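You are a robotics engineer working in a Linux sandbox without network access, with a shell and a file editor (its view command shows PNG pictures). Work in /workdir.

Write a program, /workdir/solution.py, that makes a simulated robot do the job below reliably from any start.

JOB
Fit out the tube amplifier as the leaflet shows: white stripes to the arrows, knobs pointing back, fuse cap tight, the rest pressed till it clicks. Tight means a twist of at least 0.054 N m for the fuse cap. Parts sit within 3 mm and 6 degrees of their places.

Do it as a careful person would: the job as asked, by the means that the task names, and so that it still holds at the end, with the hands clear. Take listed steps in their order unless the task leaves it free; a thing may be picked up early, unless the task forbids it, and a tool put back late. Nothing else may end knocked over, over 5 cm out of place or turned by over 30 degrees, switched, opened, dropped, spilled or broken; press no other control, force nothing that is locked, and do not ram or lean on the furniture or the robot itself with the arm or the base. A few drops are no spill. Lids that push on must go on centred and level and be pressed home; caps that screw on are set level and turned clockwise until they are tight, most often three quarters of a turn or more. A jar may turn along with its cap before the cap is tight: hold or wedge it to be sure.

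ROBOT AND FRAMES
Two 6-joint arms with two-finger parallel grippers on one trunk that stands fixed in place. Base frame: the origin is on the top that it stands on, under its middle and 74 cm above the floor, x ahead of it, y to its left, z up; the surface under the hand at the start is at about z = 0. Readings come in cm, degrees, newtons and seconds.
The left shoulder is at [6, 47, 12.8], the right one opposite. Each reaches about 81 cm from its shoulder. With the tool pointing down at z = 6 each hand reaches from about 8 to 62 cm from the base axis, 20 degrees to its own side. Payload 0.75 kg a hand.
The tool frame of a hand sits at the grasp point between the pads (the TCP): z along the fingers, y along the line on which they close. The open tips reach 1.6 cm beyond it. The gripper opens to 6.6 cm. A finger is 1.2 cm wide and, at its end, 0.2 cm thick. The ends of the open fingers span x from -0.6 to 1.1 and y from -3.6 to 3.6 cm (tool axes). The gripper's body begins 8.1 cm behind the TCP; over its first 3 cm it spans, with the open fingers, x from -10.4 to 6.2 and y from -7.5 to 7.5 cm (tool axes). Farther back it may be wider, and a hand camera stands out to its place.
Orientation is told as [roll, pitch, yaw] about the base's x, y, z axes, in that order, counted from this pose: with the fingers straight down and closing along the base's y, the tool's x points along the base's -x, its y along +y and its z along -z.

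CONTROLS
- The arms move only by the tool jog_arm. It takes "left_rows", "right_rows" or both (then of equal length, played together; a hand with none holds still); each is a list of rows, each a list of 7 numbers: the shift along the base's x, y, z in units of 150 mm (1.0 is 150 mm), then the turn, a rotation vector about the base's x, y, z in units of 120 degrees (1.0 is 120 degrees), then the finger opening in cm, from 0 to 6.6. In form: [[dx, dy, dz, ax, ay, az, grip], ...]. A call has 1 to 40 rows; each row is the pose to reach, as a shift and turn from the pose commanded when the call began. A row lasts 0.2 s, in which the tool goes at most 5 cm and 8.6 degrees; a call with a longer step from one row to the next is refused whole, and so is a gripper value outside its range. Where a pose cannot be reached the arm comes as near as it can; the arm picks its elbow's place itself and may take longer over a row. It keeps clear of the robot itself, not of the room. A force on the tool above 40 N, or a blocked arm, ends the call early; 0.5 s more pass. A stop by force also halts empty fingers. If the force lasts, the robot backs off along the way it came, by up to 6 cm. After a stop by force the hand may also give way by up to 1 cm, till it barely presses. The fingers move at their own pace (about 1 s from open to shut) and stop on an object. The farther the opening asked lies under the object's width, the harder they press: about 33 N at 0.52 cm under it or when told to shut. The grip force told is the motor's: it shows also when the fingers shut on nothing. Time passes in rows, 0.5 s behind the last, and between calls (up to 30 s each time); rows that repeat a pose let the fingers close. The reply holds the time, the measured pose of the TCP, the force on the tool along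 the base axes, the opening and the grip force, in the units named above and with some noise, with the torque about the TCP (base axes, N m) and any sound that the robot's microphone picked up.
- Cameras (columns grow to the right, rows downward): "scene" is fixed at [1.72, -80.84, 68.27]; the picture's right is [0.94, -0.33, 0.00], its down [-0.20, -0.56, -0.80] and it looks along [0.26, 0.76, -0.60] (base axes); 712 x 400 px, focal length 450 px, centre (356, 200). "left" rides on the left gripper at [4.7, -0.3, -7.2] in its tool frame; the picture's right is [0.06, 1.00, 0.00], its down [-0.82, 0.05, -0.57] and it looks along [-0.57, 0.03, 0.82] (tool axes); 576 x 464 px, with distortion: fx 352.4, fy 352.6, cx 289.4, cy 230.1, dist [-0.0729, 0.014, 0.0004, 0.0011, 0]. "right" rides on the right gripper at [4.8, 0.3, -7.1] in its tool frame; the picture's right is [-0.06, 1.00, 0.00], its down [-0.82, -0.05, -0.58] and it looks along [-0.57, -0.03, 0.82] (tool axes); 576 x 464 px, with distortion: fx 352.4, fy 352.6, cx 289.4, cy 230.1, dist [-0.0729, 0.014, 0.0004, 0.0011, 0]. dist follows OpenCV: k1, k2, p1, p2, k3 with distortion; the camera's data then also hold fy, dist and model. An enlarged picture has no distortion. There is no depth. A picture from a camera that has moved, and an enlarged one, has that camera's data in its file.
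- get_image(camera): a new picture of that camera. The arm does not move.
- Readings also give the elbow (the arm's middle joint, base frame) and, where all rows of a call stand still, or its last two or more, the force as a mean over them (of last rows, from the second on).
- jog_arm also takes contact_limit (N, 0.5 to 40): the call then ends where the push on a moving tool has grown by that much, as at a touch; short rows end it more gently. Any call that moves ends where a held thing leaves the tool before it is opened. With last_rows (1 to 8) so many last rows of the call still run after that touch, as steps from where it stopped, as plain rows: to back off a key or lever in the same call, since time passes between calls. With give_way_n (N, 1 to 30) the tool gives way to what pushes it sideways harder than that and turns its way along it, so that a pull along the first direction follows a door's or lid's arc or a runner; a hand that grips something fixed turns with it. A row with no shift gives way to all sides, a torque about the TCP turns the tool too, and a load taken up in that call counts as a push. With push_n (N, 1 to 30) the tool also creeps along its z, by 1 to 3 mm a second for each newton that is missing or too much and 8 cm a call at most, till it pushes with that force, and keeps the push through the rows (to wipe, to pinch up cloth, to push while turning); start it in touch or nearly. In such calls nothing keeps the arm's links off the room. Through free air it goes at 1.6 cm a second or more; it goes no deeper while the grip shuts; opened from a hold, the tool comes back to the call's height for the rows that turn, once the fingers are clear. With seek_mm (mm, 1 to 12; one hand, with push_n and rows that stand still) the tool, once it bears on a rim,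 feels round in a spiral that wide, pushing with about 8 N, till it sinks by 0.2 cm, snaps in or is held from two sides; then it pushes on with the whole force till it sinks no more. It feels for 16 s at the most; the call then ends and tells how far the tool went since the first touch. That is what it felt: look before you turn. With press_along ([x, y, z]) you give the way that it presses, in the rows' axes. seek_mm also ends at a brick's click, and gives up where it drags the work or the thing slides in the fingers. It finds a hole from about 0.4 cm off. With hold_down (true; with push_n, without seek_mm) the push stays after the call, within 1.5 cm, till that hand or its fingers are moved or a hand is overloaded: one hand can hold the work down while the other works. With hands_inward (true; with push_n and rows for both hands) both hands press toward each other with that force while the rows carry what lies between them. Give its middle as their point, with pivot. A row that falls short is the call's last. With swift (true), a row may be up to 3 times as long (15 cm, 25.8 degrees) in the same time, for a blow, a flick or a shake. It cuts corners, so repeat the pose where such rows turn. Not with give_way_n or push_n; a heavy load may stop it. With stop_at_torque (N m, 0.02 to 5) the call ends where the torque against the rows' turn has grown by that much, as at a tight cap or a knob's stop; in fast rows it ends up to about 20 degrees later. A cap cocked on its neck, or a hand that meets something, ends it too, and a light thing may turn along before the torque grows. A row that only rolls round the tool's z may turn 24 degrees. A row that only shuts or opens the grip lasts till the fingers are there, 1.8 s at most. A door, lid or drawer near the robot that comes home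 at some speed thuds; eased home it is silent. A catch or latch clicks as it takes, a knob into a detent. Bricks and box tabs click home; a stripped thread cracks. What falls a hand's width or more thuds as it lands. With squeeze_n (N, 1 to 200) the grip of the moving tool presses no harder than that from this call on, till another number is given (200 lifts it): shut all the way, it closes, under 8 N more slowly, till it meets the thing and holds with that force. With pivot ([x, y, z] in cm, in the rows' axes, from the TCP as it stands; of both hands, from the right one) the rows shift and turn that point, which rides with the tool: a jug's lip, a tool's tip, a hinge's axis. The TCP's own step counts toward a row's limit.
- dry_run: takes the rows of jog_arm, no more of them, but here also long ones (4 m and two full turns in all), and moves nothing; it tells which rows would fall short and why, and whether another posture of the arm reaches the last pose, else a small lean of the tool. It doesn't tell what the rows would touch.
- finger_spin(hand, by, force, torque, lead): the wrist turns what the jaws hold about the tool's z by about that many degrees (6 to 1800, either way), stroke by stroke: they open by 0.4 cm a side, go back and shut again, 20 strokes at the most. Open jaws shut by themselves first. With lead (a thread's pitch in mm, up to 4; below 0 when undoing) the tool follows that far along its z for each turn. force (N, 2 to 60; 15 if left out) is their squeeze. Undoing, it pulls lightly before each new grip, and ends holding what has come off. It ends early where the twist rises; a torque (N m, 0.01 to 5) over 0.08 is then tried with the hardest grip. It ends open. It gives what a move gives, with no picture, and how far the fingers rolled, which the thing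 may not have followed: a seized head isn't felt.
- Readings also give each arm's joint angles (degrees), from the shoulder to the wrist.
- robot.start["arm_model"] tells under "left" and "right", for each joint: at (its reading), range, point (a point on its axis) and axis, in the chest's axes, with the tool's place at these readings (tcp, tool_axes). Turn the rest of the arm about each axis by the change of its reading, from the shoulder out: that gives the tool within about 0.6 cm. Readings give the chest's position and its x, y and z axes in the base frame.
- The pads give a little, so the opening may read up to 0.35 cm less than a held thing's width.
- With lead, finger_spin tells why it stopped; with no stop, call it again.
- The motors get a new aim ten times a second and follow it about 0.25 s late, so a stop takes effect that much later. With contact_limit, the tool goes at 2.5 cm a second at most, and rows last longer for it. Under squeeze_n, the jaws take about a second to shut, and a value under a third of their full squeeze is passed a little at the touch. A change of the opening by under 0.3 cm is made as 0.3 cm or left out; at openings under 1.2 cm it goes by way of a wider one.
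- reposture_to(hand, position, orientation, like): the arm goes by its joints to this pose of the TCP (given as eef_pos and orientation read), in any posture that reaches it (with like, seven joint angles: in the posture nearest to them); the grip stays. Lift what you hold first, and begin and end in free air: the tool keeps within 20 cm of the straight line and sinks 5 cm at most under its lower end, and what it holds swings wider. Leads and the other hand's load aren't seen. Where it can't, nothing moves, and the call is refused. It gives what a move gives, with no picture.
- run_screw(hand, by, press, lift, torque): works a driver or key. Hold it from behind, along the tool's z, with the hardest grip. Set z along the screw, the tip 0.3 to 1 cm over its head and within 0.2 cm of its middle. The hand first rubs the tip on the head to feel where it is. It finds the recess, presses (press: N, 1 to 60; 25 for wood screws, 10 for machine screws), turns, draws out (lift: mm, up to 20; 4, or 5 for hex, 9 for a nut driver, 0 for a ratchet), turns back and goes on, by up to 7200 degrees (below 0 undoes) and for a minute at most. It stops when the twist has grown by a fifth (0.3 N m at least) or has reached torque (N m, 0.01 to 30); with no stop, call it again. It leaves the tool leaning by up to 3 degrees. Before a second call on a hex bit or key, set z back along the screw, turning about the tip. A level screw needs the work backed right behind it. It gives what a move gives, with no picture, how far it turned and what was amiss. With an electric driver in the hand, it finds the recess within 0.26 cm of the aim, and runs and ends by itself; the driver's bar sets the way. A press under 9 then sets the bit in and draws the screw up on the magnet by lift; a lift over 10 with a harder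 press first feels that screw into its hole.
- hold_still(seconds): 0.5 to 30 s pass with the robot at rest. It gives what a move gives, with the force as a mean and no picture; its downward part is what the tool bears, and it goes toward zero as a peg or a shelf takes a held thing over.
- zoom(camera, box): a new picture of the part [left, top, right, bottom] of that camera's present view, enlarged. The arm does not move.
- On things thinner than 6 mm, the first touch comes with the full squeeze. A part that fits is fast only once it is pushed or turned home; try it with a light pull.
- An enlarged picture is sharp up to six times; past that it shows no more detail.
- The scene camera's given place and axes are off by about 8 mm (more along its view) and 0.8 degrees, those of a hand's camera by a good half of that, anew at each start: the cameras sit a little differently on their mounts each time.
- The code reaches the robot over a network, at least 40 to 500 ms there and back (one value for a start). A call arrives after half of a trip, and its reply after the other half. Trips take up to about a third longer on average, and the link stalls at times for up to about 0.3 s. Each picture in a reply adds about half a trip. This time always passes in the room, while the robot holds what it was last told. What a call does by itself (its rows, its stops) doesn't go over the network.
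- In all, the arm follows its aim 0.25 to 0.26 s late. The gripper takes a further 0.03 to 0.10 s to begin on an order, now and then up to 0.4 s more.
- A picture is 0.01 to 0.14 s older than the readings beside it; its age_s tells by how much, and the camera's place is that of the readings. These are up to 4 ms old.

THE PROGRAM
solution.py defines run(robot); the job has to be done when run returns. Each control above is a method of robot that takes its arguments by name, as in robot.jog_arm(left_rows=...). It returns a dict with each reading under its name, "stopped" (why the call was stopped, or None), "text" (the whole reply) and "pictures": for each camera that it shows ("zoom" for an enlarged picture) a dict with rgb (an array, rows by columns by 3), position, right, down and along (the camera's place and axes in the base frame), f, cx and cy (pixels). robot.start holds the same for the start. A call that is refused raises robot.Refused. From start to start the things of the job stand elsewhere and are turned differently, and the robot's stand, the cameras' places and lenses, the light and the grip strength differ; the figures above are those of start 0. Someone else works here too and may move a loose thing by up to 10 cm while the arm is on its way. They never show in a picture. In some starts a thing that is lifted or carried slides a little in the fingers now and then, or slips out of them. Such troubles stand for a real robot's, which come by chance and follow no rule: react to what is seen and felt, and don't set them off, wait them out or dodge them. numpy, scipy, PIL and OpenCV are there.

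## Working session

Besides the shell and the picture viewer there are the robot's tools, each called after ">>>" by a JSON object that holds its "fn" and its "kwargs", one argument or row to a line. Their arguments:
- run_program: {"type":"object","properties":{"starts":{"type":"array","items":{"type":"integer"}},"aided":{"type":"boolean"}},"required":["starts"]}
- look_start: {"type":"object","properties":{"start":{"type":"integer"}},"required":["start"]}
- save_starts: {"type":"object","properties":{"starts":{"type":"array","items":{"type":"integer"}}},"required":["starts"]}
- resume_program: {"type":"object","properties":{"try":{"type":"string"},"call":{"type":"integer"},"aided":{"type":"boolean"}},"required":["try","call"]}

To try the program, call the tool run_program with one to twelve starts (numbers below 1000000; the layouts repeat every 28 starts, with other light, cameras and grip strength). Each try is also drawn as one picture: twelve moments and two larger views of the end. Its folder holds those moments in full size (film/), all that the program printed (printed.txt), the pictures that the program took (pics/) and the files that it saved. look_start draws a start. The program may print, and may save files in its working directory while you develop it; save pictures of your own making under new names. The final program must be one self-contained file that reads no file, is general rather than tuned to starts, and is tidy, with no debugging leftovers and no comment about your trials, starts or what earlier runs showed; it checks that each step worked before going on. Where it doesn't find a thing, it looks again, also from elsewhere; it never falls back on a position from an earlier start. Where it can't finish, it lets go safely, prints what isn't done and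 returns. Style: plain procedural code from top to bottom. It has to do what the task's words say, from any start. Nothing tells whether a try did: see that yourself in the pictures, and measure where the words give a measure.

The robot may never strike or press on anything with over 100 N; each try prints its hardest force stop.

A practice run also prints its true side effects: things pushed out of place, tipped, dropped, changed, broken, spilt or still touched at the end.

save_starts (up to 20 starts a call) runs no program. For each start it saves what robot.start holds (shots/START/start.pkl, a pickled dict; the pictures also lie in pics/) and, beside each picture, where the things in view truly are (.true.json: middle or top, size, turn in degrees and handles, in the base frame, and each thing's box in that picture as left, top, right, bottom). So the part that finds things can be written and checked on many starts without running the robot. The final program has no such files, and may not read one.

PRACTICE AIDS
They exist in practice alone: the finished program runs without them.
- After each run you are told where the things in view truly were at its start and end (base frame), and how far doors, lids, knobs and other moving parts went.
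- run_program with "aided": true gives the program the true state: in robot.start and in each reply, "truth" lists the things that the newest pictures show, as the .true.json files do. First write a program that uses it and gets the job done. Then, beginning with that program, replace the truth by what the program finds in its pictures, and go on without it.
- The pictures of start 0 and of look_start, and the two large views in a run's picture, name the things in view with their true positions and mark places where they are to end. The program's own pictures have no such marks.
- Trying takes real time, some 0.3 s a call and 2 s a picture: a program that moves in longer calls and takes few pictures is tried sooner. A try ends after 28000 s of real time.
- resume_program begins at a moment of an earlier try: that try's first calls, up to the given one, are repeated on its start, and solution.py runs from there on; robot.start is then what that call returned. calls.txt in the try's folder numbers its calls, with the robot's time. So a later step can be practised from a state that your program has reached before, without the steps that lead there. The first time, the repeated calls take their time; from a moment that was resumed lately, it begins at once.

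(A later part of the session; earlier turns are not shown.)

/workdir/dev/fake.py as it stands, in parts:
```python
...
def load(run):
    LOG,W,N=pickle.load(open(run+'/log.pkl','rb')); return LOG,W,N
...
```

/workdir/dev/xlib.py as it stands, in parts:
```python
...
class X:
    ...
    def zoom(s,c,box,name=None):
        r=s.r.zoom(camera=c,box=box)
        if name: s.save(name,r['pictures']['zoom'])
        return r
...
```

View /workdir/view/a.png

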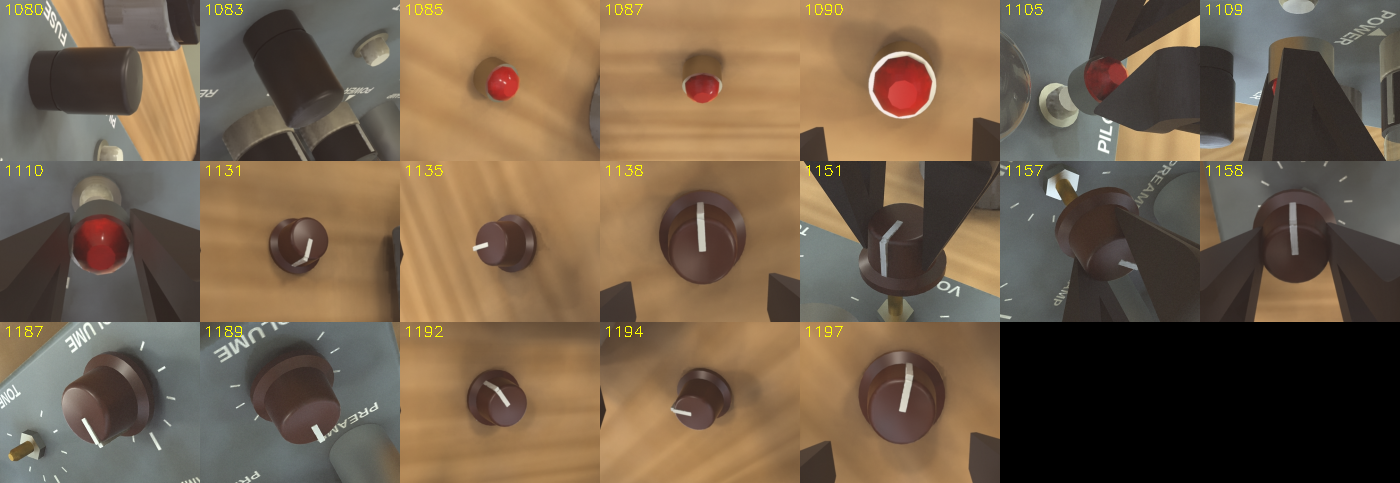

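```bash
cd /workdir; grep -n "stopped'\]\|cut_short" solution.py | cut -c1-170; echo; cat src/13_seating.py | grep -v '# DEBUG'
```

```text
391:    reply['cut_short'] = bool(reply['stopped']) or 'out of reach' in reply['text']
392:    if not reply['cut_short']:
419:        if reply['stopped']:
420:            raise Setback(f"the {hand} arm was stopped: {reply['stopped']}")
421:        if len(path) <= 24 or reply['cut_short']:
533:        if length(world[hand]['force']) > 20 or glide(hand, goal)['stopped']:
1992:    if glide(hand, goal, stride=0.8)['stopped']:
2222:        if jog(hand, [joints_for(hand, shift(0, 0, off[Z] - step) @ home)[0]] * REST_ROWS, strain)['cut_short']:
2376:        if stiff or length(tool_pose(hand)[:2, 3] - start[:2]) > 0.5 or reply['cut_short']:

# ---------------------------------------------------------------- seating

STANDS = {'capacitor': 0.75, 'rectifier': 0.75, 'power': 0.75, 'preamp': 0.4, 'shield': 0.45, 'jewel': 0.5,
          'knob': 0.85}  # how high over its seat a part can be let go without toppling
SECOND_RIM = {'shield': 0.8, 'cap': 1.15}  # how high over its seat a part meets a narrower mouth than the first
THREAD_START, THREAD_PITCH = 0.45, 0.14  # of the fuse holder, over the cap's seat
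CAP_WIDTH, CAP_GRIP = 2.26, 3.4  # the TCP is this high over the cap's foot while it is turned
TIGHT_TWIST = 0.15  # N m: twice what the job asks, on top of the wrist's own friction


def over(part, seat, height, aside=(0, 0)):
    """The tool pose that holds a part over its seat."""
    return shift(*aside, height) @ seat @ inverse(part['in_tool'])


def lower_end(part):
    return np.array([0, 0, outline(part['kind'])[0][0]])


def from_seat(part, seat):
    """How far the lower end of a part is from where it is to be."""
    return apply(pose_of(part), lower_end(part)) - apply(seat, lower_end(part))


def press(hand, home, point, most, until=-0.8):
    """Push a point of the tool straight down towards where a pose puts it; once it bears, it may slide sideways.

    It stops at a click, at the force `most` or at the height `until`, and leaves the push on.
    """
    arm = world[hand]
    for _ in range(45):
        now = apply(tool_pose(hand), point)
        off, push = now - apply(home, point), arm['force'][Z]
        if world['clicked'] or push > most or off[Z] < until:
            break
        step, more = np.clip((off[Z] - until) / 4, 0.25, 0.8), 0.0
        if push > 4:
            home, step, more = shift(*off[:2], 0) @ home, 0.06, 2.5
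        strain = arm['strain'] + strain_for(hand, now, np.array([0, 0, -more]))
        if jog(hand, [joints_for(hand, shift(0, 0, off[Z] - step) @ home)[0]] * REST_ROWS, strain)['cut_short']:
            break


def ease_off(hand):
    """Take the push off a hand where it is."""
    jog(hand, [world[hand]['q']] * 2 * REST_ROWS)


def find_way_in(part, seat, entry):
    """Dab a held part down at the likeliest spots not yet tried; tells whether it sinks in instead of landing on a rim."""
    hand, end = part['holder'], apply(part['in_tool'], lower_end(part))
    spots = np.c_[(*grid(np.arange(-0.4, 0.41, 0.04), np.arange(-0.4, 0.41, 0.04)),)]
    caught = np.exp(-(length(spots[:, None] - spots) / 0.12) ** 2)
    belief = (1 + (length(spots) / 0.13) ** 2) ** -2
    for miss in world['misses']:
        belief *= 1 - 0.5 * np.exp(-(length(spots - miss) / 0.12) ** 2)
    press(hand, over(part, seat, 0), end, 7, entry + 1.8)
    for _ in range(3 if from_seat(part, seat)[Z] < entry + 2 else 0):
        aside = spots[(caught @ belief).argmax()]
        settle(hand, over(part, seat, entry + 0.25, aside), end)
        press(hand, over(part, seat, 0, aside), end, 7, entry - 0.4)
        off = from_seat(part, seat)
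        if off[Z] < entry - 0.25:
            return True
        ease_off(hand)
        if from_seat(part, seat)[Z] < entry - 0.25:
            return True
        world['misses'].append(off[:2])
        belief *= 1 - 0.85 * np.exp(-(length(spots - off[:2]) / 0.12) ** 2)
        glide(hand, over(part, seat, entry + 0.25, off[:2]))
    return False


def enter(part, job):
    """Bring a part over its seat and into the seat's mouth, measuring it anew after a few misses; gives the seat."""
    mouths = [heights[job[0]] for heights in (ENTRY, SECOND_RIM) if job[0] in heights]
    for _ in range(4):
        seat = bring_over(part, job)
        if all(find_way_in(part, seat, entry) for entry in mouths):
            return seat
        glide(part['holder'], over(part, seat, mouths[0] + HOVER, from_seat(part, seat)[:2]), stride=0.8)
        follow_chassis()
    raise Setback(f'the {job[0]} does not find its way in')


def push_in(part, seat, most, until=-0.8):
    """Go on down with a part that has found its way in."""
    home = over(part, seat, 0, from_seat(part, seat)[:2])
    press(part['holder'], home, apply(part['in_tool'], lower_end(part)), most, until)
    ease_off(part['holder'])


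def press_on_top(part):
    """Press a part that stands loose in its seat home with the fingertips."""
    kind = part['kind']
    opening = {'shield': 1.7, 'jewel': 0}.get(kind, 0.8)
    heights, radii = outline(kind)
    top = apply(part['pose'], (0, 0, heights[radii >= opening / 2].max()))
    tilt, azimuth = grid(np.arange(-45, 46, 15) * DEG, TURNS)
    corner = np.c_[0.1 - 0.55 * np.sign(tilt), 0 * tilt, np.full(len(tilt), FINGER_TIP)]
    tools = shift(*top) @ turn(Z, azimuth) @ turn(Y, np.pi + tilt) @ shift(*-corner.T)
    rises = [np.array([0, 0, rise]) for rise in (-0.5, 3.0)]
    solids = surroundings(without=[other for other in world['parts'] if other['job'] and other['job'][1] == part['job'][1]])
    costs = np.array([reach_costs(hand, tools, 0 * tilt + opening, solids, rises) + 4 * tilt ** 2 for hand in HANDS])
    side, best = np.unravel_index(costs.argmin(), costs.shape)
    if costs[side, best] >= HOPELESS:
        raise Setback(f'there is no way to press on the {kind}')
    hand = HANDS[side]
    world['tried'].append(tools[best])
    rest(OTHER[hand])
    reach_for(hand, shift(0, 0, 3) @ tools[best])
    set_fingers(hand, opening)
    ease_to(hand, shift(0, 0, 0.7) @ tools[best])
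    press(hand, tools[best], corner[best], 37, -1.3)
    ease_off(hand)
    glide(hand, shift(0, 0, 3) @ tools[best])


def press_home(part, seat):
    """Push a held part in till it clicks, or at least till it stands by itself."""
    kind = part['kind']
    push_in(part, seat, 29)
    if not world['clicked']:
        slid = max(0.15 - from_seat(part, seat)[Z], 0)  # it cannot be below its seat: the fingers have slid down it
        part['in_tool'] = part['in_tool'] @ shift(0, 0, slid)
        measure_held(part)
        off = from_seat(part, seat)
        if off[Z] > STANDS[kind] or length(off[:2]) > 0.4 or pose_of(part)[Z, Z] < 0.95:
            raise Setback(f'the {kind} stops {length(off):.1f} cm from its seat')


def lower_in(part, seat):
    """Lower the fuse into its holder, or the cap onto the holder's neck."""
    until, highest = (0.15, 0.8) if part['kind'] == 'fuse' else (THREAD_START - 0.1, THREAD_START + 0.3)
    push_in(part, seat, 5.5, until)
    if from_seat(part, seat)[Z] > highest:
        raise Setback(f"the {part['kind']} sticks on its way in")


def take_hold(part):
    """Shut the fingers of the better placed hand on a part that sits in its seat; gives the hand."""
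    kind, solids = part['kind'], surroundings(without=[part])
    grasps, widths, misfit = grasps_of(kind)
    costs = np.array([fit_costs(hand, kind, part['pose'], grasps, widths, solids) + misfit for hand in HANDS])
    side, best = np.unravel_index(costs.argmin(), costs.shape)
    if costs[side, best] >= HOPELESS:
        raise Setback(f'there is no way to get hold of the {kind}')
    rest(OTHER[HANDS[side]])
    close_on(HANDS[side], part, grasps[best], widths[best])
    return HANDS[side]


def straighten(part, seat):
    """Lean a part back upright within the play of its socket."""
    error = nudge(np.r_[np.cross(part['pose'][:3, Z], seat[:3, Z]), 0, 0, 0])
    hand, pivot = take_hold(part), shift(*seat[:3, 3])
    part.update(holder=None, pose=seat)
    glide(hand, pivot @ error @ inverse(pivot) @ tool_pose(hand))
    ease_off(hand)
    let_go(hand, 3)


def pull_off(part):
    """Draw a part straight up out of its seat again."""
    hand = take_hold(part)
    glide(hand, shift(0, 0, 4) @ tool_pose(hand), stride=0.3)
    ease_off(hand)
    if world['clicked']:
        part['holder'] = None
        let_go(hand, 3)
    else:
        part['job'] = None


def free_stroke(hand, part, seat):
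    """Joint positions, 8 degrees of the wrist apart, for the longest turn that a hand can give the cap."""
    q = joints_for(hand, seat @ shift(0, 0, CAP_GRIP) @ FINGERS_DOWN @ world[hand]['fingers'])[0]
    q = np.c_[np.tile(q[:5], (41, 1)), np.arange(-160, 161, 8) * DEG]
    free = (joint_margin(q) > 2 * DEG) & (clearance(hand, q, surroundings([part]), CAP_WIDTH + SPARE, other=False) > 0.3)
    spans = np.split(np.arange(len(q)), np.flatnonzero(np.diff(free)) + 1)
    return q[max((span[free[span]] for span in spans), key=len)[:17]]


def twist(hand, steps, turned):
    """Grip the cap and turn it clockwise, giving way sideways; gives the turns made and whether it got stiff."""
    if abs(set_fingers(hand, 0, squeeze_n=15 if turned < 4.5 else 22) - CAP_WIDTH) > 0.5:
        raise Setback('the cap is not between the fingers')
    start, push = tool_pose(hand)[:3, 3], np.array([0, 0, -3.0 if turned < 0.5 else 0])  # to catch the thread
    rolls = turn(Z, np.array([1, 2, 3, 3, 3]) / 3 * 16 * DEG)
    for step in range(1, steps + 1):
        path = joints_for(hand, shift(*0.03 * push) @ tool_pose(hand) @ rolls)[0]
        reply = jog(hand, list(path), strain_for(hand, start, push))
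        stiff = -np.dot(reply[hand + '_ft_torque'], tool_pose(hand)[:3, Z]) > TIGHT_TWIST
        if stiff or length(tool_pose(hand)[:2, 3] - start[:2]) > 0.5 or reply['cut_short']:
            break
    set_fingers(hand, CAP_WIDTH + SPARE, squeeze_n=200)
    return step * 16 / 360, stiff


def tighten(part, seat):
    """Turn the cap down, stroke by stroke, until two strokes running meet a twist well over that of free turning."""
    strokes = {hand: free_stroke(hand, part, seat) for hand in HANDS}
    elbow_bends = {hand: np.minimum(strokes[hand][:, 2] - 25 * DEG, 35 * DEG) for hand in HANDS}
    hand = max(HANDS, key=lambda hand: elbow_bends[hand].sum())  # a stretched arm is clumsy
    stroke = strokes[hand]
    if len(stroke) < 3:
        raise Setback('there is no room to turn the cap')
    start, rise = tool_pose(hand, stroke[0]), np.clip(from_seat(part, seat)[Z], 0, THREAD_START)
    rest(OTHER[hand])
    set_fingers(hand, CAP_WIDTH + SPARE)
    reach_for(hand, shift(0, 0, 3) @ start)
    stiff_strokes, turned = 0, 0
    while stiff_strokes < 2 and turned < 7:
        grip = shift(0, 0, max(rise - THREAD_PITCH * turned, 0)) @ start
        ease_to(hand, shift(0, 0, 1.8) @ grip)
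        ease_to(hand, grip)
        turns, stiff = twist(hand, (len(stroke) - 1) // 2, turned)
        glide(hand, shift(0, 0, 2) @ tool_pose(hand), stride=0.8)
        stiff_strokes, turned = (stiff_strokes + 1) * stiff, turned + turns
    if stiff_strokes < 2:
        raise Setback('the cap does not get tight')
    part['pose'] = seat
```

```bash
cd /workdir; cat src/14_job.py | grep -v '# DEBUG'
```

```text
# ---------------------------------------------------------------- the job

ATTEMPTS = 8


def choose_part(kind):
    """Of the loose parts of a kind, the one that is held or else the easiest to take."""
    loose = [part for part in loose_parts() if part['kind'] == kind]
    if not loose:
        raise Setback(f'no loose {kind} is to be seen')
    return min(loose, key=lambda part: -1 if part['holder'] else best_pick(kind, part['pose'], surroundings([part]))[0])


def clear_the_way(job):
    """Move aside any loose part that could no longer be taken once the job's part stands in its seat."""
    for part in loose_parts():
        kind, solids = part['kind'], surroundings([part])
        later = solids + part_solids(job[0], seat_of(job))
        if best_pick(kind, part['pose'], later)[0] >= HOPELESS > best_pick(kind, part['pose'], solids)[0]:
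            measure_resting(part)
            pick_up(part)
            set_down(part)


def put_in(job):
    """Fetch a part for a job and leave it in its seat."""
    for part in held_parts():
        if part['kind'] != job[0]:
            set_down(part)
    if not held_parts():
        clear_the_way(job)
    part = choose_part(job[0])
    seat = enter(part, job)
    (press_home if job[0] in STANDS else lower_in)(part, seat)
    hand = part['holder']
    part.update(holder=None, pose=seat if world['clicked'] or job[0] == 'fuse' else pose_of(part), job=job)
    let_go(hand, 3)
    return part


def find_in_seat(part):
    """How high over its seat a part stands; one that has not stayed there has to be looked for anew."""
    if not measure_standing(part):
        forget(part)
        raise Setback(f"the {part['kind']} is not to be seen in its seat")
    return from_seat(part, seat_of(part['job']))[Z]


def seen_turned(part):
    """Whether a look shows the mark of a seated part to point elsewhere than it should."""
    return measure_standing(part) and angle_between(part['pose'][:3, X], seat_of(part['job'])[:3, X]) > 4.5 * DEG


def make_fast(part):
    """Get a part that stands in its seat all the way home, and make sure of it."""
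    kind = part['kind']
    if kind == 'cap':
        tighten(part, seat_of(part['job']))
        follow_chassis()
    if kind not in STANDS and find_in_seat(part) > 0.3:
        raise Setback(f'the {kind} stands too high')
    for _ in range(3 if kind in STANDS else 0):
        if not world['clicked']:
            find_in_seat(part)
            press_on_top(part)
    if kind in STANDS and not world['clicked']:
        raise Setback(f'the {kind} does not click')
    part['pose'] = seat_of(part['job'])
    if kind == 'knob' and all(seen_turned(part) for _ in range(2)):
        pull_off(part)
        raise Setback('the knob does not point back')


def check_upright(part, setbacks):
    """Make sure that the later work has not brushed a plugged-in part askew."""
    if setbacks:
        come_free()
    if measure_standing(part) and part['pose'][Z, Z] < np.cos(3.5 * DEG):
        world['clicked'] = True
        straighten(part, seat_of(part['job']))
        make_fast(part)
        raise Setback('it stood askew')


def do_job(job):
    """Put a part in, unless one already stands in the job's seat, and make it fast."""
    make_fast(next((part for part in world['parts'] if part['job'] == job), None) or put_in(job))


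def come_free():
    """Take the push off both hands and draw them away from whatever they were working on."""
    for hand in HANDS:
        ease_off(hand)
        holding = load_of(hand) is not None
        if not holding and world[hand]['grip'] == 0:
            set_fingers(hand, world[hand]['width'] + SPARE, squeeze_n=200)
        moves = shift(0, 0, [7, 4, 2]) @ tool_pose(hand) if holding else tool_pose(hand) @ shift(0, 0, [-4, -2])
        q, ok = joints_for(hand, moves)
        gaps = clearance(hand, np.vstack([world[hand]['q'], q]), surroundings(), load=load_of(hand))
        if gaps[0] < 1.5 and (ok & (gaps[1:] > gaps[0])).any():
            glide(hand, moves[np.argmax(np.where(ok, gaps[1:], -9))], stride=0.8)


def recover(job, setbacks):
    """Try on with a part that is still held, or set it down to begin afresh; else take stock of the table."""
    come_free()
    pictures = follow_chassis()
    if held_parts():
        if setbacks % 2 == 0:
            set_down(held_parts()[0])
    elif all(part['job'] != job for part in world['parts']):
        survey(pictures + photograph_table(scatter=6))


def get_ready(setbacks):
    """Calibrate the arms and find all things."""
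    if setbacks:
        come_free()
    overview = photograph_table(scatter=6 if setbacks else 0)
    if not world['calibrated']:
        calibrate_on_chassis(overview)
    survey(overview)


def persist(name, step):
    """Take a step, again after each setback; tells whether it has worked."""
    for setbacks in range(ATTEMPTS):
        try:
            step(setbacks)
            return True
        except (Setback, ValueError, world['robot'].Refused) as setback:
            print(f'{name}: {setback}')
    return False


def finish():
    """Put down what is still held and take both hands clear."""
    come_free()
    for part in held_parts():
        set_down(part)
    for hand in HANDS:
        rest(hand)


def run(robot):
    """Fit the parts in the leaflet's order, and tell what is not done."""
    begin(robot)
    left_to_do = list(JOBS)

    def next_job(setbacks):
        if setbacks:
            recover(left_to_do[0], setbacks)
        do_job(left_to_do[0])

    if persist('getting ready', get_ready):
        while left_to_do and persist(left_to_do[0][0], next_job):
            left_to_do.pop(0)
            wipe_slate()
    for part in [] if left_to_do else [part for part in world['parts'] if part['kind'] in PLUGGED_PARTS]:
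        if not persist(part['kind'], lambda setbacks: check_upright(part, setbacks)):
            left_to_do.append(part['job'])
    persist('letting go', lambda _: finish())
    print('Not done: ' + ', '.join(kind for kind, _, _ in left_to_do) if left_to_do else 'All parts are fitted.')
```

```bash
cd /workdir; cat runs/061_start308/pics/1080_zoom.json | head -c 600; echo; cat > dev/seatpics.py <<'E'
"""seatpics.py RUN z start:x,y ...: per try, the close-ups aimed at one seat"""
import sys,glob,json,cv2,numpy as np
run,z=sys.argv[1],float(sys.argv[2]); rows=[]; w=150; N=10
for a in sys.argv[3:]:
    s,xy=a.split(':'); p=np.array([*map(float,xy.split(',')),z]); I=[]
    for f in sorted(glob.glob(f'/workdir/runs/{run}_start{s}/pics/*zoom.json'),key=lambda f:int(f.split('/')[-1].split('_')[0])):
        c=json.load(open(f)); d=p-np.array(c['position']); u=np.array([d@c['right'],d@c['down']])/(d@c['along'])*c['f']+(c['cx'],c['cy'])
        im=cv2.imread(f[:-4]+'png'); h,W=im.shape[:2]
        if d@c['along']>0 and abs(u[0]-W/2)<.36*W and abs(u[1]-h/2)<.36*h and W/c['f']*(d@c['along'])<14:
            I.append(cv2.putText(cv2.resize(im,(w,w*464//576),interpolation=cv2.INTER_AREA),s+' '+f.split('/')[-1].split('_')[0],(3,12),0,.4,(0,255,255),1))
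    I=I[-N:]; I+=[np.zeros((w*464//576,w,3),np.uint8)]*(N-len(I)); rows.append(np.hstack(I))
cv2.imwrite('/workdir/view/a.png',np.vstack(rows))
E
rm -f view/a.png; python3 dev/seatpics.py 061 7.3 300:23.9,8.6 301:31.6,-19.3 302:24.6,6.3 303:24.3,-8.2 304:25.7,-9.2 305:23.1,2.4 306:12.9,-19.5 307:11.2,-14.4 308:19.3,-19.1 309:15.7,-19.2; ls view/a.png
```

```text
{"position": [27.08, -33.66, 12.93], "right": [-0.2175, 0.3009, 0.9285], "down": [0.9064, 0.4151, 0.0779], "along": [-0.362, 0.8586, -0.3631], "f": 1580.2, "cx": 260.4, "cy": 456.8, "age_s": 0.044}
view/a.png
```

View /workdir/view/a.png

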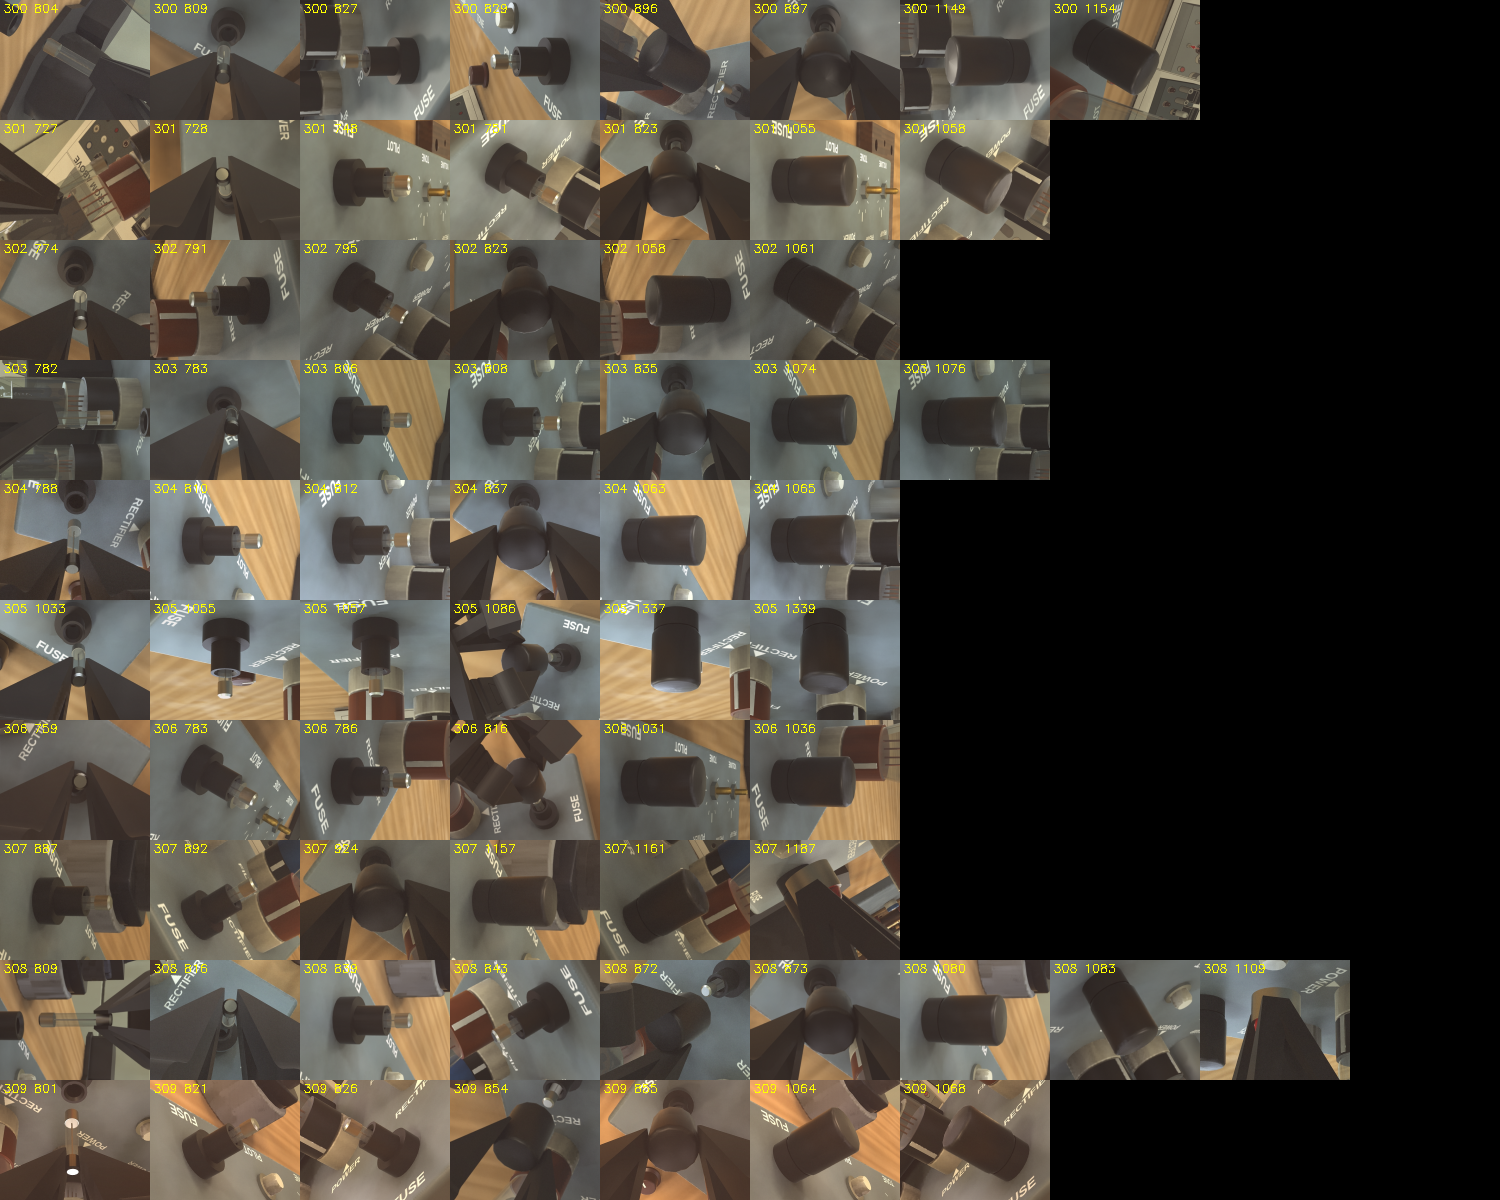

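```bash
cd /workdir; rm -f view/a.png; python3 dev/seatpics.py 061 9.5 300:21.4,-16.1 301:39.0,4.4 302:48.4,-1.0 302:42.4,-0.8 303:31.3,15.6 304:32.3,14.8 305:30.1,20.2 306:20.4,4.3 307:19.6,9.0 308:26.0,4.9 309:22.3,4.8; ls view/a.png
```

```text
view/a.png
```

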